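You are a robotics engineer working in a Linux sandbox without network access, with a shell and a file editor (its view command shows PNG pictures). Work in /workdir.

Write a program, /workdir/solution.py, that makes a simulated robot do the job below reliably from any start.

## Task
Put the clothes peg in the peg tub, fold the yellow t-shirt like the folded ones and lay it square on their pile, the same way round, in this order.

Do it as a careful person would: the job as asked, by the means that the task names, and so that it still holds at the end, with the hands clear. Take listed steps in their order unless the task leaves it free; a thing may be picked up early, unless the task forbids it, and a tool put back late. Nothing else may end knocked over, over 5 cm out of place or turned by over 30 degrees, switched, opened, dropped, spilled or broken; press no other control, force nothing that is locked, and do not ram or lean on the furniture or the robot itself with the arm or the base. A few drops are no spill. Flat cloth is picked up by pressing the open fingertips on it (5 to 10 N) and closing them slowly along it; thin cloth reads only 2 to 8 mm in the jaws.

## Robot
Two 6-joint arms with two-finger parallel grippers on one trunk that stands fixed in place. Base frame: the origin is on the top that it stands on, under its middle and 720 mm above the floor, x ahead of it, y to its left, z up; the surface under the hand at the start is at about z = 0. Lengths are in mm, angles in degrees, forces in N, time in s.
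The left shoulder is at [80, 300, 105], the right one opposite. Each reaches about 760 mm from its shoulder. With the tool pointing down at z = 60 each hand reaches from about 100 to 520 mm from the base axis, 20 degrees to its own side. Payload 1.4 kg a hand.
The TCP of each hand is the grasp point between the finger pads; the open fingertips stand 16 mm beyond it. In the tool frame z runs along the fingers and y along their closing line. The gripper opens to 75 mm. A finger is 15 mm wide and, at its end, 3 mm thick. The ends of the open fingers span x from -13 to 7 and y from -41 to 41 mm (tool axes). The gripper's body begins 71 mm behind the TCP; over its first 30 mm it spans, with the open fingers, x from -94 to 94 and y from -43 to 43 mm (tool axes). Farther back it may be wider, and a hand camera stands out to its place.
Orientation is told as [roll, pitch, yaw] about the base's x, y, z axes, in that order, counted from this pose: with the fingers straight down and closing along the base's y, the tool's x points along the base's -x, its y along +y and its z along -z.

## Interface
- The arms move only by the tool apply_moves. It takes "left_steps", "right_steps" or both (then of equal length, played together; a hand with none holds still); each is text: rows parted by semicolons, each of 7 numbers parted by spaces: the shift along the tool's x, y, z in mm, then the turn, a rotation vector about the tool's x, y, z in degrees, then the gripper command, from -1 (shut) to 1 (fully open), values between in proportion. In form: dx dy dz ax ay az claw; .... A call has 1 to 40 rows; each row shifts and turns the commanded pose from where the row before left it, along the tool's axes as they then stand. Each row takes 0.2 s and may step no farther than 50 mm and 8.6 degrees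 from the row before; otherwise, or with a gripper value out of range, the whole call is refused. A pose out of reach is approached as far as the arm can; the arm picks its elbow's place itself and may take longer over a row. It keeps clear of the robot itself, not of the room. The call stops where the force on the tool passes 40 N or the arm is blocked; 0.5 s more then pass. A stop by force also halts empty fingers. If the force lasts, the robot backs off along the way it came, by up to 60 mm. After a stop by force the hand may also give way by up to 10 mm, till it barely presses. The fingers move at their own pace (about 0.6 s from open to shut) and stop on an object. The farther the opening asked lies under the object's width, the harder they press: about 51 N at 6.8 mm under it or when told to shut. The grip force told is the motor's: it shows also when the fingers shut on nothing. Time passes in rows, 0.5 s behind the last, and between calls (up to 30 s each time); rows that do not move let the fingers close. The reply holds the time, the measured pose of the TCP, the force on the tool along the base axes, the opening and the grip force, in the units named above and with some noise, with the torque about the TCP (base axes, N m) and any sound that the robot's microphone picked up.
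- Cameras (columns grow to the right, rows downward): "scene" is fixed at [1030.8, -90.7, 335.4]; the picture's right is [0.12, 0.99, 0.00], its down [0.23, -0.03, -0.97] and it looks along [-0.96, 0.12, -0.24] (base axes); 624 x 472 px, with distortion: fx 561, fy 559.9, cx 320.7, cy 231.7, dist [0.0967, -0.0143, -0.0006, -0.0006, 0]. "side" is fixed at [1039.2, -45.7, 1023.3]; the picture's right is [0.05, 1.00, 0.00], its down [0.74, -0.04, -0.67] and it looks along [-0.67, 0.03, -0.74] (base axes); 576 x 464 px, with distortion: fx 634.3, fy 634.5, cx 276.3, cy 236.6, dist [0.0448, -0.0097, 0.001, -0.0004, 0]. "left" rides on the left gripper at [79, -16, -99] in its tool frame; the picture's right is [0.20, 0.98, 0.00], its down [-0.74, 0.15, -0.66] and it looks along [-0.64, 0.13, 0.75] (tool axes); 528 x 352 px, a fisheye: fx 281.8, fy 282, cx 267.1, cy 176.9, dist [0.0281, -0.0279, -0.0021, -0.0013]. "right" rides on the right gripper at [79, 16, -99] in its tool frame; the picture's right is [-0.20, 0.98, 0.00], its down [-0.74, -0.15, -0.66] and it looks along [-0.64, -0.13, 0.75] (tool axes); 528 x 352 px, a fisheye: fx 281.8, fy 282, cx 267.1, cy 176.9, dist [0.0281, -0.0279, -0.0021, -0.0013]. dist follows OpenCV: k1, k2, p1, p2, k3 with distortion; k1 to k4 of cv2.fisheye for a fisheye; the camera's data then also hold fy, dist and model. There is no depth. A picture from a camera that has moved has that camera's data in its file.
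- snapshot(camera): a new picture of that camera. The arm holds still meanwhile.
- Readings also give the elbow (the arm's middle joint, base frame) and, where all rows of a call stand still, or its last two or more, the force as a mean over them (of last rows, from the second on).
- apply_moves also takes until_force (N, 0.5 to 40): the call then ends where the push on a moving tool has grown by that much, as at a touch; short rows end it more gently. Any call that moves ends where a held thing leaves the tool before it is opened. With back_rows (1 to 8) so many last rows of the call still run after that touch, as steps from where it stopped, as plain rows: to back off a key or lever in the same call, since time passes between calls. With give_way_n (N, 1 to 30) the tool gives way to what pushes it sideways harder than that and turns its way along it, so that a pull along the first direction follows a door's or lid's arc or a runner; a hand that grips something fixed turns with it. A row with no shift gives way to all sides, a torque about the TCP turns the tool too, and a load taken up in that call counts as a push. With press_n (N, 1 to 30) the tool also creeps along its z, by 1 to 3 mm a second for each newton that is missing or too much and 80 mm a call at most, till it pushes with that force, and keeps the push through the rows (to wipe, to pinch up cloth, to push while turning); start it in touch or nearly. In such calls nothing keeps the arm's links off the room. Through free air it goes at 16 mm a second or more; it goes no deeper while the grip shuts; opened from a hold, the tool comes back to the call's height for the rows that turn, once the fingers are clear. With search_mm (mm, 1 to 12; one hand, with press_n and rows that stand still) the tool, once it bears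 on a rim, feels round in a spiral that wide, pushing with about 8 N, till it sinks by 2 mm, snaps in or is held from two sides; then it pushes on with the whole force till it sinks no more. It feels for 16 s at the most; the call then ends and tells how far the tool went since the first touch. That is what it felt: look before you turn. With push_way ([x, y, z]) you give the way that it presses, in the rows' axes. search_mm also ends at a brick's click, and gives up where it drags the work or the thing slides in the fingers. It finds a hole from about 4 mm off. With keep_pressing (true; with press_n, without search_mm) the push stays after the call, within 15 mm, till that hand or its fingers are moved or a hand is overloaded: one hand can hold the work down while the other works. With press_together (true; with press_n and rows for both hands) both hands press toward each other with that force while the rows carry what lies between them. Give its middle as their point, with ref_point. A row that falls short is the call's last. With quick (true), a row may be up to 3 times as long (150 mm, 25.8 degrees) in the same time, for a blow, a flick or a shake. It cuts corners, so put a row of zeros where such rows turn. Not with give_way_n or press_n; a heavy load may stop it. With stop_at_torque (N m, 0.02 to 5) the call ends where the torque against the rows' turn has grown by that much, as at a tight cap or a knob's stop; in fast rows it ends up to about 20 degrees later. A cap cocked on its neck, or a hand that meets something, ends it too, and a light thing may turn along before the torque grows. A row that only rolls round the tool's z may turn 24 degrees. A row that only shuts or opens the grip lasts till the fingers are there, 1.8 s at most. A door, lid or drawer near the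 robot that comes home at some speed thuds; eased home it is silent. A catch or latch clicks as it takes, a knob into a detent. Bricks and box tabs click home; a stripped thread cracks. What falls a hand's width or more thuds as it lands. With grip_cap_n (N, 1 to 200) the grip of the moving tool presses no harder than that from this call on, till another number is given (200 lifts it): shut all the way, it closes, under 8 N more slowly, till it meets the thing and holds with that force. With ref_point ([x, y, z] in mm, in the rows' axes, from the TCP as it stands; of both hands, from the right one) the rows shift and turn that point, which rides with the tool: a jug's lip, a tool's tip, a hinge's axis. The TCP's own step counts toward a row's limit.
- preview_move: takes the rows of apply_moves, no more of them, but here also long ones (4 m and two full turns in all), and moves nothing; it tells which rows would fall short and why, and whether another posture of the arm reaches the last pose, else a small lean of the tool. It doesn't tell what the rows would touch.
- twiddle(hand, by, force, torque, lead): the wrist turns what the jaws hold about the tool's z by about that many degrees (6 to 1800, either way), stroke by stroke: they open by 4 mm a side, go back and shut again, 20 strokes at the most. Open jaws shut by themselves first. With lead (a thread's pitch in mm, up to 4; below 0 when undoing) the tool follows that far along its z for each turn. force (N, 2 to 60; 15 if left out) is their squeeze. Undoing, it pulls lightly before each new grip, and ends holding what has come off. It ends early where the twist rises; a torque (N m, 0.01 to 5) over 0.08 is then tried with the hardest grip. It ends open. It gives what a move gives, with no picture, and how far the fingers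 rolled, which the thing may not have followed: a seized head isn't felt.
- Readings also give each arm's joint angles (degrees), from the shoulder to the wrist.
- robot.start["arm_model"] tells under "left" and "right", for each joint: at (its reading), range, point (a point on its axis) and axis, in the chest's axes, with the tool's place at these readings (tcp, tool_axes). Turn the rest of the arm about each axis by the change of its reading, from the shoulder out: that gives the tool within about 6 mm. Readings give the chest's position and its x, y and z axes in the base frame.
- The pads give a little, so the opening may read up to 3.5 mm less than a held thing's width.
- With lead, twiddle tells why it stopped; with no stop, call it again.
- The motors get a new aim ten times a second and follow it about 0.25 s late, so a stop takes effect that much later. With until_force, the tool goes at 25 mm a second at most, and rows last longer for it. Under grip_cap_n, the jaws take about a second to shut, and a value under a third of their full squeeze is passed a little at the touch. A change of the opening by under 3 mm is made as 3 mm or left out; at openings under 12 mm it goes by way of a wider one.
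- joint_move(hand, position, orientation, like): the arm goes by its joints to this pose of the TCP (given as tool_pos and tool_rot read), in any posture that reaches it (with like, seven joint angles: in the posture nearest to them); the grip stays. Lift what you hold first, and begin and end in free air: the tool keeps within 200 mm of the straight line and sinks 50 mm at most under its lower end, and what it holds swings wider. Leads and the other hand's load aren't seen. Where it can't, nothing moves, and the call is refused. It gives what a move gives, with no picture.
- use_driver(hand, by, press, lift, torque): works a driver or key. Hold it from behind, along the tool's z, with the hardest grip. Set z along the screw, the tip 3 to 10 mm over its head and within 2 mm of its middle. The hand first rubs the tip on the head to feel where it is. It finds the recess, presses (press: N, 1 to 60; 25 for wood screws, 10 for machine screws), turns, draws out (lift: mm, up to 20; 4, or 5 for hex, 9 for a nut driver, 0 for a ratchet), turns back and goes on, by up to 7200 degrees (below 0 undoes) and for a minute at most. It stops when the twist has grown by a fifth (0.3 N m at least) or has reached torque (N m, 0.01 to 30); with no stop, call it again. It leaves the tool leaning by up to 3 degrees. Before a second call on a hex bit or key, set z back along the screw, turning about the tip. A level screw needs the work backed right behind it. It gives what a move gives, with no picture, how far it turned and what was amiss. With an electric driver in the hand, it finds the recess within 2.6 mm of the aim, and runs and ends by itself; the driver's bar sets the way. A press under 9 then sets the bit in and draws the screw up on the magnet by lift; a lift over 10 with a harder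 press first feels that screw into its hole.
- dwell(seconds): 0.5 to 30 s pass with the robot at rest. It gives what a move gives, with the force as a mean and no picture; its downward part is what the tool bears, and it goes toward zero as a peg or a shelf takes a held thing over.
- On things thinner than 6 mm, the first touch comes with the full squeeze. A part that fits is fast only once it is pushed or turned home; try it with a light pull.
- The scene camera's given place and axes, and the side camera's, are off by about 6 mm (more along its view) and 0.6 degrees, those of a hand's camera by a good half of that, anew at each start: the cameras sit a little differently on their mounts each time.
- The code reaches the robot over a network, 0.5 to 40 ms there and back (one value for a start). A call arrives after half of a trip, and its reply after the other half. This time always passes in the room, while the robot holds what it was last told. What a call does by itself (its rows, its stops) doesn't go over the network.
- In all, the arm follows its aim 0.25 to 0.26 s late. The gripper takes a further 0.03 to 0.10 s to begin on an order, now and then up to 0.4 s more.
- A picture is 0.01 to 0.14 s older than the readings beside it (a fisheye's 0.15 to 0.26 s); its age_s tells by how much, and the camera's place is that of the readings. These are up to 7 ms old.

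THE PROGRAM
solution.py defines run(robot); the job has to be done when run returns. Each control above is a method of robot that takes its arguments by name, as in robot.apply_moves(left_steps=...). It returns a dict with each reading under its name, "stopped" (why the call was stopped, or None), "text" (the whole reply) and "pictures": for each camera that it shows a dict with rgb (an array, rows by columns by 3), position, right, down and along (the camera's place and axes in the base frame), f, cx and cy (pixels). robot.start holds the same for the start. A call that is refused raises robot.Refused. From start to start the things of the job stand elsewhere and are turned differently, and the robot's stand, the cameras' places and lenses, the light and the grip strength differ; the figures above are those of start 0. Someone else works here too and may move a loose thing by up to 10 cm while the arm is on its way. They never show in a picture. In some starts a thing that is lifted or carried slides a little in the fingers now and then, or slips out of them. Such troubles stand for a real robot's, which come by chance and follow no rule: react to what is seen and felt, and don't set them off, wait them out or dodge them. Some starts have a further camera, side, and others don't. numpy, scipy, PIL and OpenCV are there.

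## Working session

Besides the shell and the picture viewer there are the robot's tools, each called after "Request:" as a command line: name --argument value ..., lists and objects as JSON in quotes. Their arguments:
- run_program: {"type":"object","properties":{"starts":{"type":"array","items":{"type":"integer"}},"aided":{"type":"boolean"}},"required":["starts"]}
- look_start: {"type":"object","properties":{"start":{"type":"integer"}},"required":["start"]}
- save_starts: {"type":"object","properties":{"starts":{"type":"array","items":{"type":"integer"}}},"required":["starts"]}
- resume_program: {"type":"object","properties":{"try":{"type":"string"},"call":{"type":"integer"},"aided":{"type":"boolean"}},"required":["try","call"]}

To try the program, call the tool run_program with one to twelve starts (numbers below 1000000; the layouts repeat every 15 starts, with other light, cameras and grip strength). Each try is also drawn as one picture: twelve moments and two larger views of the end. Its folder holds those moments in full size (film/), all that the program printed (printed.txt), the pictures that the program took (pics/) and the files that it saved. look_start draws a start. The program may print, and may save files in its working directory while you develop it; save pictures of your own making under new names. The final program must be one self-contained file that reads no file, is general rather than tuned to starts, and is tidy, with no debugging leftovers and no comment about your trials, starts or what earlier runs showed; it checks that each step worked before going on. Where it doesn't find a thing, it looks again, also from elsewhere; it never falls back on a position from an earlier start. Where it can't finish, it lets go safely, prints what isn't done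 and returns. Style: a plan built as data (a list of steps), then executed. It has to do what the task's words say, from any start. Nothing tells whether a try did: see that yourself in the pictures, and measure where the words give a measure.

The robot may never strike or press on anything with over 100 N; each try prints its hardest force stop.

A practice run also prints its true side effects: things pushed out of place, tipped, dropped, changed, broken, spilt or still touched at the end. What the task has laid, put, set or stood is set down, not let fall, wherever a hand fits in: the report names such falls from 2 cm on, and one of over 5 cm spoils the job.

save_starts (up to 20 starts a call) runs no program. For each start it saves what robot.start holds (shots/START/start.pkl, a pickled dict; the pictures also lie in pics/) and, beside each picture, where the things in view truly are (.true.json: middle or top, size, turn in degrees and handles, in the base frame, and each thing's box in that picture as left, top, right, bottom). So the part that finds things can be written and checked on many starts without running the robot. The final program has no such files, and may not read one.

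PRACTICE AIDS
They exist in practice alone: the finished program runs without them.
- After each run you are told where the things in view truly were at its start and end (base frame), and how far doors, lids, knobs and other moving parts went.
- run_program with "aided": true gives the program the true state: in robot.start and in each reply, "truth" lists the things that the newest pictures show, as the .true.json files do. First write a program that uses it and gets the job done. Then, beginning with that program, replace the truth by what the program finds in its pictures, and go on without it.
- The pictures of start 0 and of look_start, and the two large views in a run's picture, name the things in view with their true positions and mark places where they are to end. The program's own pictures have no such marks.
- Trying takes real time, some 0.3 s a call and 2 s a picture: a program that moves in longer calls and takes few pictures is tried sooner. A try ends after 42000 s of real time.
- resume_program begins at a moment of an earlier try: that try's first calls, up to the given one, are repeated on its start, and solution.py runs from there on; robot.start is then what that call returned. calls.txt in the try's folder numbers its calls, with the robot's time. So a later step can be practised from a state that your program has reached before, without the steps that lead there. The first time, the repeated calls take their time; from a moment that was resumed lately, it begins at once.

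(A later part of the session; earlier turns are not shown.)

```bash
cd /workdir; cat dev/src/h_fold.py
```

```text
# ---------------------------------------------------------------- folding

HALF = 240.0  # the length of the folded shirt
# The shoulders' way over the crease, so low that the sleeves can't swing out:
# the angle, the height as a share of the radius, and the tools' lean, roll and tilt.
ARC = (50, 0.3, 42, 62, 25), (95, 0.36, 42, 95, 15), (130, 0.33, 40, 122, 5), (160, 0.2, 38, 143, 0)


def look_at_shirt(job):
    cloth = job.cloth(z=7)
    follow(job, cloth)
    return cloth, job.shirt


def fold_inward(job, hand, nip, shift):
    """Takes an edge over the crease and a little way along the shirt, and wipes it off the fingers."""
    frame, side = job.shirt, SIDE[hand]
    job.go(**{other(hand): [Way(joints=ASIDE)]}, **FAST)
    heading, tilt = job.nip(**{hand: nip})[hand]
    along, out = frame.local(job.hands.tip(hand))
    radius, mirrored = max(side * out - CREASE, 12), 2 * frame.heading - heading

    def at(angle, z, arch=0.0, beyond=0.0, **more):
        share = angle / 180
        xy = frame.point(along + shift * (1 - unit(angle)[0]) / 2, side * (CREASE + radius * unit(angle)[0]))
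        tool = tool_axes(heading + (mirrored - heading) * share, tilt, side * 22 * share)
        z += arch * radius + 9 * share + dip(tool, 8)
        return Way(at_height(xy + beyond * unit(mirrored - side * 90), z), tool, **more)

    job.go(**{hand: [at(45, 8, 0.55), at(90, 8, 0.8), at(135, 8, 0.55), at(180, 12)]}, holding=[hand], quick=True, speed=160)
    job.go(**{hand: [at(180, 7), at(180, 7, 0, 4, opening=14), at(180, 9, 0, 40), at(180, 70, 0, 56)]}, fine=True, speed=150)


def fold_side(job, hand, cloth):
    """Folds in a sleeve, or else what sticks out farthest on its side."""
    frame, side = job.shirt, SIDE[hand]
    along, out = (frame.local(cloth.rim) * [1, side]).T
    widest = out[along > 270].max(initial=0)
    if widest < HALF_WIDTH:
        edge = cloth.rim[(out - cramped(job, cloth.rim)).argmax()]
        return fold_inward(job, hand, Nip(edge, frame.heading - side * 90, frame.heading, 22, 5), 0)
    short = np.maximum(widest - max(0.37 * (widest - HALF_WIDTH), 6) - out, 0)
    edge = cloth.rim[(np.abs(along - 315) + 8 * short + 20 * cramped(job, cloth.rim)).argmin()]
    inward = frame.heading - side * np.clip(-side * wrap(bearing(cloth.around(edge, 60) - edge) - frame.heading), 60, 125)
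    return fold_inward(job, hand, Nip(edge, inward, inward + side * 90), min(8, LENGTH - 140 - frame.local(edge)[0]))


def fold_sides(job):
    """Folds both sides in, till nothing sticks out beyond the creases."""
    for _ in range(6):
        cloth, frame = look_at_shirt(job)
        along, across = frame.local(cloth.rim).T
        if cloth.face < 0 or along.min() > 90 + job.slack or along.max() < min(LENGTH - 45, table_end(job, frame) - 10):
            raise Trouble("the t-shirt no longer lies at its full length")
        wide = [hand for hand, side in SIDE.items() if (side * across - cramped(job, cloth.rim)).max() > CREASE + 26]
        if not wide:
            return
        try:
            fold_side(job, wide[0], cloth)
        except Trouble as trouble:
            print(f"A side is folded anew: {trouble}.")
            job.recover()
    raise Trouble("the t-shirt's sides aren't folded in")


def take_creases(job, cloth, farthest, slant):
    """Both hands nip the creases, as far along the shirt as asked or as the table reaches."""
    frame = job.shirt

    def crease(side):
        along = min(farthest, table_end(job, frame, side * CREASE) - 25)
        edge = cloth.crossing(frame.point(along, 0), frame.heading + side * 90)
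        return Nip(edge, frame.heading - side * (90 + slant), frame.heading - side * slant, 36, 9)

    job.nip(**{hand: crease(side) for hand, side in SIDE.items()})


DRAW_AT = LENGTH - 30, 32


def draw_collar_in(job):
    """Draws a collar that hangs over the table's edge on to the table; the shirt lies in a loose wave behind it."""
    if table_end(job, job.shirt) < LENGTH - 28:
        cloth, frame = look_at_shirt(job)
        take_creases(job, cloth, *DRAW_AT)
        by = min(LENGTH - 5 - table_end(job, frame), 83)
        job.go(**{hand: [job.hands.shifted(hand, at_height(-share * by * unit(frame.heading), up))
                         for share, up in ((0.1, 15 + by / 6), (0.8, 15 + by / 4), (1, 14))] for hand in HANDS}, holding=HANDS, speed=130)
        job.shirt, job.slack = replace(frame, middle=frame.point(-by, 0)), job.slack + by
        job.let_go(away=(0, 20), opening=30)


def fold_in_half(job):
    """Both hands draw the shirt out by its shoulders, and take them over to the hem."""
    hands, (cloth, frame) = job.hands, look_at_shirt(job)
    foot = frame.local(cloth.crossing(frame.point(HALF, 0), frame.heading + 180))[0] - job.slack
    lower = np.interp(foot, [5, 45], [HALF - 4, HALF - 22])  # from the hem to the crease, less where the hem is turned up
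    take_creases(job, cloth, LENGTH - 30, 32)
    tips = np.array([frame.local(hands.tip(hand)) for hand in HANDS])
    held_at, half = tips[:, 0].mean(), max(np.ptp(tips[:, 1]) / 2 + 6, 72)
    within_reach = [along for along in np.r_[held_at:700:2.0]
                    if all(hands.arms[hand].radius(frame.point(along, side * half)) < 610 for hand, side in SIDE.items())]
    drawn = min(275 - frame.point(lower / 2, 0)[0], max(within_reach, default=held_at) - held_at)
    crease, radius = lower + drawn, held_at - lower

    def pair(angle, z, lean, roll, tilt=0.0, wider=0.0, beyond=0.0):
        left = 1 - angle / 180
        along = crease + radius * unit(angle)[0] + 6 * (1 - left) - beyond
        return tuple(way(frame.point(along + (tip[0] - held_at) * unit(angle)[0], tips[:, 1].mean() * left + side * (half + wider)),
                         z, frame.heading, tilt, -side * lean, side * roll) for tip, side in zip(tips, (1, -1)))

    arc = [pair(angle, 18 + share * radius, *turned) for angle, share, *turned in ARC]
    job.go_both([pair(0, 30, 15, 32, 18, beyond=drawn - 15), pair(8, 40, 22, 34, 32)], holding=HANDS, speed=150)
    job.go_both([*arc, pair(180, 24, 36, 152)], holding=HANDS, quick=True, speed=170)
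    job.go_both([(Way(opening=22),) * 2, pair(180, 32, 34, 150, 0, 22), pair(180, 75, 30, 140, 0, 40),
                 pair(180, 150, 15, 110, 10, 60, -40)], quick=True, speed=200)
    job.pack, job.under = replace(frame, middle=frame.point(crease - HALF / 2, 0)), lower - max(foot, 0)
    job.packs += 1
```

```bash
cd /workdir; cat dev/src/i_pile.py dev/src/j_plan.py
```

```text
# ---------------------------------------------------------------- sliding the pile

SPIN = 87.0  # the mean distance of the pile's weight from its middle
BODY = np.array([[-94, 43, -71], [-94, -43, -71], [-94, 43, -101], [-94, -43, -101], [95, 0, -110]])  # of the gripper
MOTOR = 46.0  # the radius of the wrist's outer motor, and how far out from the tool's axis its middle lies


@dataclass(frozen=True)
class Pusher:
    """A side of the fingers to push with."""
    twist: float  # the tool's heading, counted from the push's
    slope: float  # the tilt at which that side stands upright
    least: float  # the least tilt at which the gripper clears three folded shirts
    opening: float
    half: float  # from the middle of the fingertips to that side


BROAD = Pusher(180, 14, -24, OPEN, 10), Pusher(0, 34, 0, OPEN, 10)
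NARROW = Pusher(90, 14, -24, 0, 3),


def to_walls(job, points):
    """How far points lie from the walls behind the table and on its left."""
    return (job.table.local(points) * [1, -1] + job.table.size / 2).min(-1)


def pushing(job, place, toward, offset, pusher, back=0.0):
    """The fingers behind the pile, their side as upright as the arm and the walls allow."""
    arm, heading, depth = job.hands.arms["left"], place.heading + toward, place.size[toward // 90 % 2] / 2 - 5
    tilts = np.r_[pusher.slope + 4:pusher.least + 0.8 * max(place.top - 62, 0) - 1:-2.0]
    tools = np.array([swung(tool_axes(heading + pusher.twist), heading, tilt) for tilt in tilts])
    behind = depth + pusher.half + back + place.top * np.tan(np.radians(np.maximum(pusher.slope - tilts, 0)))
    tips = np.c_[place.middle + offset * unit(heading + 90) - behind[:, None] * unit(heading), np.zeros(len(tilts))]
    tcps = tips - tools @ TIP
    motors = (tcps - tools @ (arm.hand + [0, 0, 35]))[:, :2] + MOTOR * unit(arm.azimuth(tips[0]))
    room = np.min([to_walls(job, motors) - MOTOR, to_walls(job, tips), *(to_walls(job, tcps + tools @ point) for point in BODY)], 0)
    fits = (arm.inverse(tcps, tools)[1] > MARGIN + 1) & (room > 10)
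    return Way(tips[fits.argmax()], tools[fits.argmax()], pusher.opening) if fits.any() else None


def push_ways(job, places, toward, offset, pushers):
    """The waypoints that push the pile through some places, if the arm gets to all of them."""
    for pusher in pushers:
        ways = [pushing(job, place, toward, offset, pusher, back) for place, back in
                ((places[0], 27), *product(places[1:], [0]), (places[-1], 24))]
        if all(ways):
            return ways
    return None


def misfit(goal, middle, heading):
    """How far a place of the pile lies from a goal; a turn counts by what it does to the pile's rim."""
    return np.hypot(np.linalg.norm(middle - goal.middle, axis=-1), 1.6 * (heading - goal.heading))


def plan_push(job, goal):
    """The steady push that brings the pile nearest to a goal: its waypoints, and where it leaves the pile."""
    pile, column, share = job.pile, job.hands.arms["left"].base, np.linspace(0, 1, 9)[:, None]
    faces = [toward for toward in (0, 90, 180, 270) if any(push_ways(job, [pile], toward, offset, BROAD) for offset in (0, -35, 35))]
    toward, slant, turned, length = (a.ravel() for a in np.meshgrid(faces, np.r_[-8:9:4.0], np.r_[-40:41:4.0], np.r_[15:440:15.0]))
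    offsets = -SPIN ** 2 * np.radians(turned) / length - pile.size[toward // 90 % 2] / 2 * np.tan(np.radians(slant))
    headings = pile.heading + share * turned
    middles = pile.middle + (share * length * np.sinc(share * turned / 360) * unit(toward + slant + (pile.heading + headings) / 2)).transpose(1, 2, 0)
    beyond = [np.abs(((column - middles) * unit(headings.T + 90 * axis).T).sum(-1)) - pile.size[axis] / 2 for axis in (0, 1)]
    clear = np.hypot(*np.maximum(beyond, 0)).min(0) > min(72, pile.outside(column) - 2)
    order = np.argsort(misfit(goal, middles[-1], headings[-1]) ** 2 + (slant / 1.5) ** 2 + (offsets / 4) ** 2)
    for index in order[(clear & (np.abs(offsets) < 46) & (job.table.outside(middles[-1]) < -110))[order]][:500]:
        places = [replace(pile, middle=middle, heading=heading) for middle, heading in zip(middles[:, index], headings[:, index])]
        ways = push_ways(job, places, toward[index], offsets[index], BROAD)
        if ways:
            return ways, places[-1]
    raise Trouble("the left hand can't get behind the pile")


def top_of_pile(job):
    job.go(right=[Way(joints=ASIDE)], **FAST)
    picture = job.view("left", at_height(job.pile.middle, job.pile.top), 380, opening=0)
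    return Cloth([picture], job.table, job.pack, job.pile.top, job.pile.middle)


def see_pile(job):
    """Brings the pile's place up to date by the rim and the print of its top shirt."""
    pile, top = job.pile, top_of_pile(job)
    seen = top.rectangle(pile.heading)
    if top.badge is None or norm(seen.middle - pile.middle) > 230 or np.abs(seen.size - pile.size).max() > 70:
        raise Trouble("the pile of folded t-shirts isn't to be seen")
    job.pile = replace(pile, middle=top.badge - job.badge @ seen.axes, heading=seen.heading)
    if norm(job.pile.middle - pile.middle) > 80:
        see_pile(job)


def push_pile(job, ways, place, gap=3.0):
    """One push with the fingertips just over the table, and a look at where it has left the pile."""
    first, clear = ways[0], ways[-1]

    def above(way, z, xy=None):
        return replace(way, tip=at_height(way.tip if xy is None else xy, z))

    job.go(left=[above(first, 190, job.pile.middle), above(first, 115)], right=[Way(joints=ASIDE), Way()], **FAST)
    job.go(left=[above(first, 65)])
    job.go(left=[above(first, 14), replace(above(first, -1), press=9, rows=2)], fine=True, touching=True, speed=130)
    felt = job.hands.tip("left")[2]
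    if felt > 11:
        raise Trouble("something is in the way of the left hand")
    *through, last = (above(way, gap + felt * share) for way, share in zip(ways, np.linspace(1, 0.4, len(ways))))
    job.pile = replace(place, middle=(job.pile.middle + place.middle) / 2)
    job.go(left=[*through, Way(rows=2), last], fine=True, touching=True, speed=110)
    job.pile = place
    job.go(left=[above(clear, 125), above(clear, 190, (clear.tip[:2] + place.middle) / 2)], **BRISK)
    see_pile(job)


def slide_pile(job, goal, within):
    """Pushes the pile till it stands `within` so many mm of a goal, or no push brings it much nearer."""
    gap = 3.0
    for _ in range(6):
        off = misfit(goal, job.pile.middle, job.pile.heading)
        if off < within:
            return
        ways, place = plan_push(job, goal)
        if misfit(goal, place.middle, place.heading) > off - 10:
            break
        try:
            push_pile(job, ways, place, gap)
        except Trouble as trouble:
            print(f"The pile is pushed anew: {trouble}.")
            gap += 3
            job.recover()
            see_pile(job)
    if misfit(goal, job.pile.middle, job.pile.heading) > 2 * within:
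        raise Trouble("the pile doesn't stand where it should")


def make_way(job):
    """Slides the pile toward the wall, where it would leave the fingers too little room at the spread shirt's sleeve."""
    job.pack = None
    if job.pile.outside(BED.point(*SLEEVE.T)).min() < 40:
        look_at_pile(job, job.pile)
        job.pile_home = job.pile_home or job.pile
        goal = np.array([315, 480 - max(195 - to_walls(job, np.array([315, 480])), 0)])
        slide_pile(job, replace(job.pile, middle=goal, heading=0.0), 18)


def bring_pile(job):
    """Slides the pile off the wall, past the arm's column and up beside the folded shirt, where both hands reach it."""
    see_pile(job)
    job.pile_home = job.pile_home or job.pile
    goal = replace(job.pile, middle=np.array([305, max(job.pack.middle[1] + 275, 240)]), heading=-15.0)
    if job.pile.middle[1] > goal.middle[1] + 80 and not push_ways(job, [job.pile], 270, 0, BROAD):
        places = [replace(job.pile, middle=job.pile.point(0, across)) for across in np.r_[0:-101:-25]]
        ways = push_ways(job, places, 270, 0, NARROW)
        if ways:
            push_pile(job, ways, places[-1])
    y = job.pile.middle[1]
    if y > 400 and job.pile.point(0, 300 - y)[0] < 230:
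        push_pile(job, *plan_push(job, replace(job.pile, middle=np.array([315, y - 30]), heading=-5.0)))
    slide_pile(job, goal, 40)


def put_pile_back(job):
    if job.pile_home:
        see_pile(job)
        slide_pile(job, job.pile_home, 22)


# ---------------------------------------------------------------- on to the pile

PACK_HEIGHT = 18.0
BITE = 54.0  # how far in from its sides the hands take the folded shirt
ALL_LAYERS = 5.0  # mm between the jaws that tell of both halves of the folded shirt


def find_pack(job):
    """The folded shirt's silhouette and its rectangle, as seen from right above."""
    job.go(right=[Way(joints=ASIDE)], **FAST)
    picture = job.view("left", at_height(job.pack.middle, 0), 430, opening=0)
    cloth = Cloth([picture], job.table, job.pile, PACK_HEIGHT)
    job.pack = cloth.rectangle(job.pack.heading)
    return cloth, job.pack


def check_pack(job):
    """The folded shirt has to be of the pile's size and smooth, with nothing sticking out and the print in its place."""
    cloth, pack = find_pack(job)
    if not (215 < pack.size[0] < 262 and 192 < np.ptp(pack.local(cloth.rim)[:, 1]) < 238):
        raise Trouble("the folded t-shirt isn't of the size of those on the pile")
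    if pack.outside(cloth.rim).max() > 15:
        raise Trouble("something sticks out of the folded t-shirt")
    if cloth.badge is None or np.any(np.abs(pack.local(cloth.badge) - [23, -3]) > 20):
        raise Trouble("the folded t-shirt's front doesn't lie square on top")
    if cloth.puckers(pack.heading) > 11.5 + job.packs:  # some light makes a smooth shirt look rougher
        raise Trouble("the folded t-shirt's collar doesn't lie smooth")


def to_fold(job):
    """How far the fold lies from the hands that hold the folded shirt."""
    return job.pack.size[0] / 2 - job.grips[:, 0].mean()


def pack_pair(job, frame, ahead, up, wider=-1.0, **more):
    """Both hands over the table or the pile, `ahead` of where they hold the shirt that lies flat there."""
    raised = min(up / to_fold(job), 1)
    return tuple(way(frame.point(along + ahead, across + side * wider), frame.top + up, frame.heading,
                     25 * raised, -side * (20 - 12 * raised ** 2), **more) for (along, across), side in zip(job.grips, (1, -1)))


def release_pack(job, frame):
    pair = partial(pack_pair, job, frame, 0)
    job.go_both([pair(19, 2)], fine=True, speed=120)
    job.go_both([pair(22, BITE / 2 - 4, opening=BITE - 6, rows=3), pair(28, BITE - 4), pair(105, BITE)], fine=True, speed=130)


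def take_pack(job):
    """Both hands take all layers at the collar's end, and lift that a little."""
    hands, (cloth, pack) = job.hands, find_pack(job)
    if hands.arms["right"].radius(job.pile.point(130, -60)) > 670:
        raise Trouble("the right hand doesn't reach the pile")
    job.go(left=[Way(joints=LOOK)], **FAST)
    job.print_at = BADGE if cloth.badge is None else pack.local(cloth.badge)
    held = pack.point(pack.size[0] / 2 - np.clip(job.under - 45, 145, pack.size[0] - 55), 0)
    job.nip(10.0, **{hand: Nip(cloth.crossing(held, pack.heading + side * 90), pack.heading - side * 90, pack.heading,
                               BITE, thick=6, swing=12) for hand, side in SIDE.items()})
    job.grips = np.array([pack.local(hands.tip(hand)) for hand in HANDS])
    if min(map(hands.opening, HANDS)) > ALL_LAYERS:
        job.go_both([pack_pair(job, pack, 5, 55)], speed=135)
    if min(map(hands.opening, HANDS)) <= ALL_LAYERS:
        release_pack(job, pack)
        raise Trouble("the hands didn't catch all layers of the folded t-shirt")


def lay_on_pile(job):
    """The hands hang the fold over the pile's far edge and draw the shirt on."""
    length, pile = to_fold(job), replace(job.pile, middle=job.pile.point(0, -1))
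    over_table, over_pile = (partial(pack_pair, job, frame) for frame in (job.pack, pile))
    for pairs in ([over_table(0.2 * length, 0.75 * length), over_table(0.7 * length, pile.top + length + 40)],
                  [over_pile(length + 15, length + 40), over_pile(length + 15, length + 40, rows=2)],
                  [over_pile(length + 20, length - 12), over_pile(85, 55), over_pile(14, 52, 1)]):
        job.go_both(pairs, speed=135)
        if min(map(job.hands.opening, HANDS)) < ALL_LAYERS - 0.5:
            raise Trouble("the folded t-shirt has come undone")
    release_pack(job, pile)


def pat_smooth(job):
    """The open fingers press down the sides of the shirt on the pile."""
    pile = job.pile

    def pat(along, up):
        spots = {hand: pile.point(along, side * 88) for hand, side in SIDE.items()}
        return tuple(Way(at_height(xy, pile.top + up), swung(tool_axes(handy(job, hand, xy, pile.heading + 90, 180)),
                                                            pile.heading - SIDE[hand] * 90, 18), 60) for hand, xy in spots.items())

    for along in -5, 70:
        job.go_both([pat(along, 100), pat(along, 70)], **BRISK)
        job.go_both([pat(along, 10)], fine=True, touching=True, speed=130)
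        job.go_both([pat(along, 100)])


def check_pile(job):
    """The shirt has to lie within the pile's edges, square, and with its print where it was before the lay."""
    pile = job.pile = replace(job.pile, top=job.pile_top + PACK_HEIGHT)
    top = top_of_pile(job)
    if top.badge is None or np.any(np.abs(pile.local(top.badge) - job.print_at) > 18):
        raise Trouble("the t-shirt doesn't lie in the middle of the pile")
    job.badge = pile.local(top.badge)
    if pile.outside(top.rim).max() > 27:
        raise Trouble("the t-shirt hangs over the pile's edge")
    if top.puckers(pile.heading) > 19 + job.packs:
        raise Trouble("the t-shirt's collar doesn't lie smooth")


def take_off_pile(job):
    """Lifts a shirt that lies on or against the pile straight up, so as not to drag the others along, and lays it on the table."""
    hands, job.badge = job.hands, BADGE
    pile = job.pile = replace(job.pile, top=job.pile_top)
    pictures, nip = job.overlook(), Nip(pile.point(20, 25), pile.heading - 90, pile.heading, 54, 3, pile.top + 4)
    if any(patch.sum() * CELL ** 2 > 25000 for patch in silhouettes(pictures, job.table, pile, 3.0)[0]):
        cloth = Cloth(pictures, job.table, pile)
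        if pile.outside(cloth.rim).min() > 30:
            return
        nip = corner_nip(job, "left", cloth, cloth.outermost(-90))
    job.go(right=[Way(joints=ASIDE)], **FAST)
    job.nip(left=nip)
    over, goal = hands.tip("left")[:2], np.array([min(330, front(job) - 150), -40])
    path = (over, 200), (over, 350), (over, 520), (goal, 520), (goal + [-30, -50], 250), (goal + [-60, -110], 40)
    job.go(left=[hands.aloft("left", xy, z, hands.heading("left")) for xy, z in path], holding=["left"], **BRISK)
    job.let_go(["left"], opening=45)


# ---------------------------------------------------------------- the plan

def clear_hands(job):
    job.go(**{hand: [Way(joints=LOOK, opening=OPEN)] for hand in HANDS}, **FAST)


@dataclass
class Step:
    """A step raises Trouble where it finds that it hasn't worked; the plan then goes back and tries again."""
    aim: str
    action: object
    tries: int = 3
    back_to: object = None  # the action to go on with after a failure, if not the step's own
    remedy: object = None  # what has to be done before that
    needed: bool = True  # whether the steps after it depend on it


PLAN = [
    Step("find the table", look_round),
    Step("find the pile", find_the_pile, back_to=look_round),
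    Step("put the clothes peg in the peg tub", put_peg_in_tub, tries=6),
    Step("set the peg tub aside", make_room, back_to=put_peg_in_tub, needed=False),
    Step("slide the pile out of the way", make_way, tries=2, needed=False),
    Step("spread the t-shirt out", spread_shirt),
    Step("fold the t-shirt's sides in", fold_sides, tries=8, back_to=make_way),
    Step("draw the collar on to the table", draw_collar_in, tries=6, back_to=fold_sides),
    Step("fold the t-shirt in half", fold_in_half, tries=6, back_to=fold_sides),
    Step("get the t-shirt folded like those on the pile", check_pack, tries=8, back_to=make_way, needed=False),
    Step("bring the pile within reach of both hands", bring_pile, needed=False),
    Step("take up the folded t-shirt", take_pack, tries=8, back_to=check_pack),
    Step("lay the t-shirt on the pile", lay_on_pile, tries=6, back_to=check_pack, remedy=take_off_pile),
    Step("pat the t-shirt smooth", pat_smooth, tries=1, needed=False),
    Step("get the t-shirt square on the pile", check_pile, tries=4, back_to=make_way, remedy=take_off_pile),
]
TIDY_UP = [
    Step("put the pile back", put_pile_back, needed=False),
    Step("put the peg tub back", put_tub_back, tries=4, needed=False),
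    Step("take the hands clear", clear_hands),
]


def attempt(job, action):
    """Tells whether an action worked; where it didn't, the hands let go safely."""
    for work in action, Robot.recover:
        try:
            work(job)
            return work is action
        except (Trouble, job.hands.robot.Refused) as trouble:
            print(f"Trouble: {trouble}.")
    return False


def execute(job, plan):
    """Works through a plan; gives the aims that it didn't reach."""
    actions, failures, undone, index = [step.action for step in plan], [0] * len(plan), {}, 0
    while index < len(plan):
        step = plan[index]
        undone.pop(index, None)
        if attempt(job, step.action):
            index += 1
            continue
        failures[index] += 1
        if failures[index] < step.tries:
            if step.remedy:
                attempt(job, step.remedy)
            index = actions.index(step.back_to or step.action)
        elif step.needed:
            undone.update({later: plan[later].aim for later in range(index, len(plan))})
            break
        else:
            undone[index] = step.aim
            index += 1
    return list(undone.values())


def run(robot):
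    job = Robot(robot)
    undone = execute(job, PLAN) + execute(job, TIDY_UP)
    print("Not done: " + "; ".join(undone) + "." if undone else "The job is done.")
```

```bash
cd /workdir; cat dev/src/f_job.py
```

```text
# ---------------------------------------------------------------- the job

SIDE = dict(left=1, right=-1)
# Joint readings, alike for both arms.
LOOK = np.array([-15, -12, 93, 74, 31, 78.0])
ASIDE = np.array([-40, -20, 70, 70, 90, 0.0])
SURVEY = ([-4, 13, 39, 36, 34, -103], [20, 28, 30, 80, 94, -107], [17, 10, 79, 83, 99, -88], [60, -29, 120, 72, 146, -109],
          [52, -36, 84, 59, 124, 110], [-55, -32, 74, 82, 91, 106], [-4, 30, 65, 81, 49, 96], LOOK)
FAST = dict(quick=True, speed=500)
BRISK = dict(quick=True, speed=300)
BED = Box(np.array([55.0, 0.0]), 0.0, np.zeros(2))  # where the shirt is spread: a frame at its hem
HELD, FIRM = 0.25, 1.75  # mm between the jaws that tell of cloth, and of a whole ridge of it


@dataclass
class Kind:
    """How a loose thing is told in the pictures."""
    name: str
    find: object
    colour: tuple
    level: float


PEG = Kind("clothes peg", find_peg, RED, PEG_HEIGHT / 2)
TUB = Kind("peg tub", find_tub, GREEN, TUB_HEIGHT)


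@dataclass
class Nip:
    """A pinch at an edge: one finger stands on the cloth, the other sweeps the edge up to it."""
    edge: np.ndarray
    inward: float
    heading: float  # of the ridge between the jaws, at right angles to `inward`
    depth: float = 26.0
    thick: float = 3.0
    level: float = 0.0  # of what the cloth lies on
    swing: float = 0.0  # how much farther the hand leans out as it shuts, to leave room for the other one

    @property
    def opening(self):
        return self.depth + 14


class Robot:
    """What the hands can do, and what they have seen."""

    def __init__(self, robot):
        self.hands = Hands(robot)
        self.pictures = []
        self.table = self.pile = self.pile_home = self.tub = self.tub_home = None
        self.pile_top = 0.0  # without the shirt
        self.lays = 0  # how often the shirt has been taken up to spread it
        self.shirt = None  # the spread shirt: a frame at its hem
        self.slack = 0.0  # how much of its length lies in a loose wave
        self.pack = None  # the folded shirt on the table
        self.under = 0.0  # the length of its lower half
        self.packs = 0  # how often it has been folded
        self.grips = None  # where on it the hands hold it
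        self.badge = self.print_at = BADGE  # where the print lies on top of the pile, and on the folded shirt

    def go(self, holding=(), **options):
        """Moves the hands named in the options; those in `holding` have to hold cloth after it."""
        ways = {hand: options.pop(hand) for hand in HANDS if hand in options}
        if not self.hands.move(ways, **options):
            near = all(last.tip is not None and norm(self.hands.tip(hand) - last.tip) < 30 for hand, (*_, last) in ways.items())
            if self.hands.reading["stopped"] or not near:
                raise Trouble(f"a move was cut short ({self.hands.reading['stopped'] or 'out of reach'})")
        if options.get("fine") and not options.get("touching"):
            for hand, listed in ways.items():
                if self.hands.tip(hand)[2] > listed[-1].tip[2] + 12:
                    raise Trouble(f"something is in the way of the {hand} hand")
        for hand in holding:
            if self.hands.opening(hand) < HELD:
                raise Trouble(f"the {hand} hand holds no cloth")

    def go_both(self, pairs, **options):
        self.go(**dict(zip(HANDS, zip(*pairs))), **options)

    def view(self, hand, spot, height, offset=(0.0, 0.0), opening=None):
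        joints = self.hands.vantage(hand, spot, height, self.table, offset,
                                    self.hands.aperture[hand] if opening is None else opening)
        self.go(**{hand: [Way(joints=joints, opening=opening)]}, rest=1, **FAST)
        return self.hands.picture(hand)

    def overlook(self):
        self.go(**{hand: [Way(joints=LOOK, opening=OPEN)] for hand in HANDS}, rest=1, **FAST)
        return [self.hands.picture(hand) for hand in HANDS]

    def cloth(self, z=3.0):
        """The shirt's silhouette; where the usual look doesn't show it, the hands look at the table's ends."""
        pictures = self.overlook()
        for hand, side in SIDE.items():
            if not silhouettes(pictures, self.table, self.pile, z)[0]:
                pictures += [self.view(hand, np.array([300, side * 380, 0]), 450)]
        return Cloth(pictures, self.table, self.pile, z)

    def clearance(self, xy):
        """How much room the tub and the pile leave to the fingers."""
        return np.minimum(self.tub.outside(xy), self.pile.outside(xy) + 10)

    def stance(self, hand, nip):
        """The heading, tilt and lean for a nip that the arm reaches with its elbow well bent and its wrist ahead of the robot."""
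        arm, side = self.hands.arms[hand], np.sign(wrap(nip.inward - nip.heading))
        turned, tilt, off = (a.ravel() for a in np.meshgrid(np.r_[-60:61:5.0], np.r_[-20:56:2.5], np.r_[-6:25:3.0]))
        lean = bearing([nip.opening, nip.thick]) + off
        tools = tool_axes(nip.heading + turned, tilt, side * lean)
        cost = np.abs(turned) + turned ** 2 / 40 + 0.4 * np.abs(tilt) + np.maximum(2.5 * off, -4 * off)
        for z in 0, 70:
            tcps = at_height(nip.edge, nip.level + z) - tools @ TIP
            joints, margin = arm.inverse(tcps, tools)
            cost += 30 * np.maximum(MARGIN + 2 - margin, 0) + 4 * np.maximum(42 - joints[:, 2] - arm.crook, 0)
            cost += np.maximum(arm.base[0] + 30 - (tcps - tools @ arm.hand)[:, 0], 0)
        best = cost.argmin()
        return nip.heading + turned[best], tilt[best], side * lean[best]

    def nip(self, force=7.0, **nips):
        """Takes hold of the cloth's edge with one hand or both; gives each hand's heading and tilt."""
        if any(self.clearance(nip.edge) < 35 for nip in nips.values() if not nip.level):
            raise Trouble("the cloth lies too close to the tub or the pile")
        stances = {hand: self.stance(hand, nip) for hand, nip in nips.items()}

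        def ways(*stages):
            listed = {}
            for hand, nip in nips.items():
                (heading, tilt, lean), side = stances[hand], np.sign(wrap(nip.inward - nip.heading))
                listed[hand] = []
                for z, opening, more in stages:
                    tool, opening = tool_axes(heading, tilt, lean + side * nip.swing * bool(opening)), opening or nip.opening
                    xy = nip.edge + unit(heading + side * 90) * (nip.depth - opening / 2 - 2)
                    listed[hand].append(Way(at_height(xy, nip.level + z + dip(tool, opening)), tool, opening, **more))
            return listed

        z, sweep = -1, int(np.ceil(max(nip.opening for nip in nips.values()) / 17))
        self.go(**ways((120, None, {}), (75, None, {})), **FAST)
        self.go(**ways((38, None, {})))
        for enough in FIRM, FIRM, HELD:
            self.go(**ways((15, None, {})), fine=True)
            swept = self.hands.move(ways((z + 2, None, dict(press=force - 1, rows=2)), (z, 12, dict(press=force, rows=sweep)),
                                         (z - 1, 4, dict(press=force))), fine=True, touching=True)
            nips = {hand: replace(nip, edge=nip.edge + 12 * swept * unit(nip.inward))
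                    for hand, nip in nips.items() if not (swept and self.hands.opening(hand) > enough)}
            if not nips:
                return {hand: stance[:2] for hand, stance in stances.items()}
            z += -3 if swept else 3
            self.go(**{hand: [self.hands.shifted(hand, [0, 0, 6], opening=max(30, self.hands.opening(hand)), rows=2), listed[0]]
                       for hand, listed in ways((35, None, {})).items()}, speed=150)
        raise Trouble(f"the {min(nips)} hand caught no cloth")

    def let_go(self, hands=HANDS, away=(0.0, 0.0), opening=32.0, up=90.0):
        self.go(**{hand: [Way(opening=opening), self.hands.shifted(hand, at_height(np.multiply(away, [1, SIDE[hand]]), up))]
                   for hand in hands}, **BRISK)

    def recover(self):
        """Sets down on the table whatever the hands still hold, lets go and lifts them clear."""
        hands, ways = self.hands, {}
        for hand in HANDS:
            tip = hands.tip(hand)
            if HELD < hands.opening(hand) < 30 and tip[2] > 45 and self.pile:
                xy = np.array([np.clip(tip[0], 240, 360), np.clip(tip[1], -200, min(200, pile_edge(self) - 120))])
                ways[hand] = [hands.aloft(hand, xy, z, 0) for z in (max(tip[2], 140), 45)]
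        if ways:
            hands.move(ways, **BRISK)
        for hand in HANDS:
            up, opened = max(0, 150 - hands.tip(hand)[2]), Way(opening=max(45, hands.opening(hand)))
            for aside in (0, 0), (15, SIDE[hand] * 35), (70, 0), (0, -SIDE[hand] * 50):  # close to its own body, an arm can't rise
                if hands.move({hand: [opened, *(hands.shifted(hand, [*aside, z]) for z in (min(up, 5), up))]}, grip_cap_n=200):
                    break


def look_round(job):
    """Checks the arms against their cameras and finds the table."""
    hands, pictures = job.hands, []
    job.go(**{hand: [hands.shifted(hand, [0, 0, 130])] for hand in HANDS})
    for joints in SURVEY:
        job.go(left=[Way(joints=joints)], right=[Way(joints=joints)], rest=2, **FAST)
        pictures += [hands.picture(hand) for hand in HANDS]
    calibrate(hands.arms, pictures)
    job.table = find_table(pictures)
    job.pictures = pictures


def look_at_pile(job, rough):
    """Whether a closer look shows a rectangle with a print there; that is the top of the pile."""
    spot = at_height(rough.middle, rough.top)
    pictures = [job.view("left", spot, 380, offset) for offset in ((90, -150), (0, 0))]
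    calibrate(job.hands.arms, job.pictures + pictures)
    for pile, fill in find_piles(pictures, job.table, level_of(pictures, rough)):
        badge = find_badge(pile.outside(GRID) < -25, coloured(pictures[1:], YELLOW, pile.top)[1])
        if fill > 0.76 and norm(pile.middle - rough.middle) < 130 and badge is not None and norm(pile.local(badge) - BADGE) < 40:
            job.pile, job.pile_top = pile, pile.top
            return True
    return False


def find_the_pile(job):
    for rough, _ in find_piles(job.pictures, job.table, 40.0):
        if look_at_pile(job, rough):
            job.go(left=[Way(joints=LOOK)], **FAST)
            return
    raise Trouble("the pile of folded t-shirts isn't to be seen")


def spot(job, kind, rough):
    """Looks at a thing from above, first where it is thought to be, then over the rest of the table."""
    spots = [] if rough is None else [(rough.middle, 280)]
    for xy, height in spots + [((300, y), 450) for y in (-200, -400, 0)]:
        found = kind.find([job.view("right", at_height(xy, 0), height)], job.table)
        if found and norm(found.middle - xy) > 45:
            found = kind.find([job.view("right", at_height(found.middle, 0), 280)], job.table)
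        if found:
            return found
    raise Trouble(f"the {kind.name} isn't to be seen")


def hover(job, kind, thing, ways):
    """Brings the right hand over a thing, and follows it if it has been moved meanwhile; gives its place."""
    for _ in range(4):
        job.go(right=ways(thing), rest=1, **FAST)
        if lies_in(job.hands.picture("right"), job.table, thing, kind.colour, kind.level):
            return thing
        thing = spot(job, kind, thing)
    raise Trouble(f"the {kind.name} isn't where it was seen")


def handy(job, hand, xy, heading, period):
    """The heading, of those that are as good, that suits the wrist best."""
    azimuth = job.hands.arms[hand].azimuth(xy)
    return azimuth + wrap(heading - azimuth, period)


def peg_in_tub(job, rough):
    """Finds the tub anew, and tells whether the peg lies in it."""
    job.tub = spot(job, TUB, rough)
    return lies_in(job.hands.picture("right"), job.table, replace(job.tub, size=job.tub.size - 20), RED, PEG.level)


def put_peg_in_tub(job):
    hands = job.hands

    def over(box, period, z, opening=None):
        tool = tool_axes(handy(job, "right", box.middle, box.heading, period))
        tool = hands.arms["right"].within_reach(at_height(box.middle, 60), tool)[1]
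        return Way(at_height(box.middle, z + dip(tool, 45)), tool, opening)

    job.go(right=[Way(opening=OPEN)], grip_cap_n=200)
    if peg_in_tub(job, job.tub or find_tub(job.pictures, job.table)):
        return
    peg = spot(job, PEG, find_peg(job.pictures, job.table))
    peg = hover(job, PEG, peg, lambda peg: [over(peg, 180, z, 60) for z in (130, 65)])
    job.go(right=[over(peg, 180, 35)])
    job.go(right=[over(peg, 180, 3)], fine=True, speed=120)
    job.go(right=[Way(opening=0)], grip_cap_n=15, touching=True)
    job.go(right=[hands.shifted("right", [0, 0, 110])])
    tub = hover(job, TUB, spot(job, TUB, job.tub), lambda tub: [over(tub, 90, 120)])
    if hands.opening("right") < 4:
        raise Trouble("the clothes peg isn't in the hand")
    job.go(right=[over(tub, 90, 75)])
    job.go(right=[over(tub, 90, 8)], fine=True, speed=120)
    job.go(right=[Way(opening=42), over(tub, 90, 110), Way(opening=OPEN)], grip_cap_n=200)
    if not peg_in_tub(job, tub):
        raise Trouble("the clothes peg isn't in the tub")


def carry_tub(job, goal):
    """Carries the tub by a wall, and sets it down on a goal."""
    hands, hand, tub = job.hands, "right", job.tub
    goal, arm = goal.facing(tub.heading), hands.arms[hand]

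    def grip(box, wall, flip, z, **more):
        return way(box.middle + (tub.size.mean() / 2 - 2) * unit(box.heading + wall), z, box.heading + wall + flip, **more)

    def ease(choice):
        ways = [grip(box, *choice, 45) for box in (tub, goal)]
        joints, margin = arm.inverse(np.array([w.tip - w.tool @ TIP for w in ways]), np.array([w.tool for w in ways]))
        return min(margin.min(), 25) - np.abs(joints[:, 5]).max() / 20

    choice = max(((wall, flip) for wall in (0, 90, 180, 270) for flip in (90, -90)), key=ease)
    tub = hover(job, TUB, tub, lambda found: [grip(found.facing(tub.heading), *choice, 125, opening=36)]).facing(tub.heading)
    job.tub_home = job.tub_home or tub
    job.go(**{hand: [grip(tub, *choice, 75)]})
    job.go(**{hand: [grip(tub, *choice, 28)]}, fine=True, speed=120)
    job.go(**{hand: [Way(opening=0)]}, grip_cap_n=25, touching=True)
    if hands.opening(hand) < HELD:
        raise Trouble("the peg tub isn't in the hand")
    job.go(**{hand: [grip(tub, *choice, 42), grip(goal, *choice, 42)]}, speed=150)
    job.go(**{hand: [grip(goal, *choice, 27)]}, speed=80, fine=True, touching=True)
    job.go(**{hand: [Way(opening=30), grip(goal, *choice, 130), Way(opening=OPEN)]}, grip_cap_n=200)
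    if not peg_in_tub(job, goal):
        raise Trouble("the clothes peg isn't in the tub")
    if norm(job.tub.middle - goal.middle) > 20 or abs(wrap(job.tub.heading - goal.heading, 90)) > 15:
        raise Trouble("the peg tub doesn't stand where it should")


def make_room(job):
    """Sets the tub aside, in the table's front right corner."""
    corner = replace(job.table, middle=job.table.corners(-62)[1])
    if norm(job.tub.middle - corner.middle) > 25:
        carry_tub(job, corner)


def put_tub_back(job):
    if job.tub_home:
        job.tub = spot(job, TUB, job.tub)
        if norm(job.tub.middle - job.tub_home.middle) > 15 or abs(wrap(job.tub.heading - job.tub_home.heading, 90)) > 10:
            carry_tub(job, job.tub_home)
```

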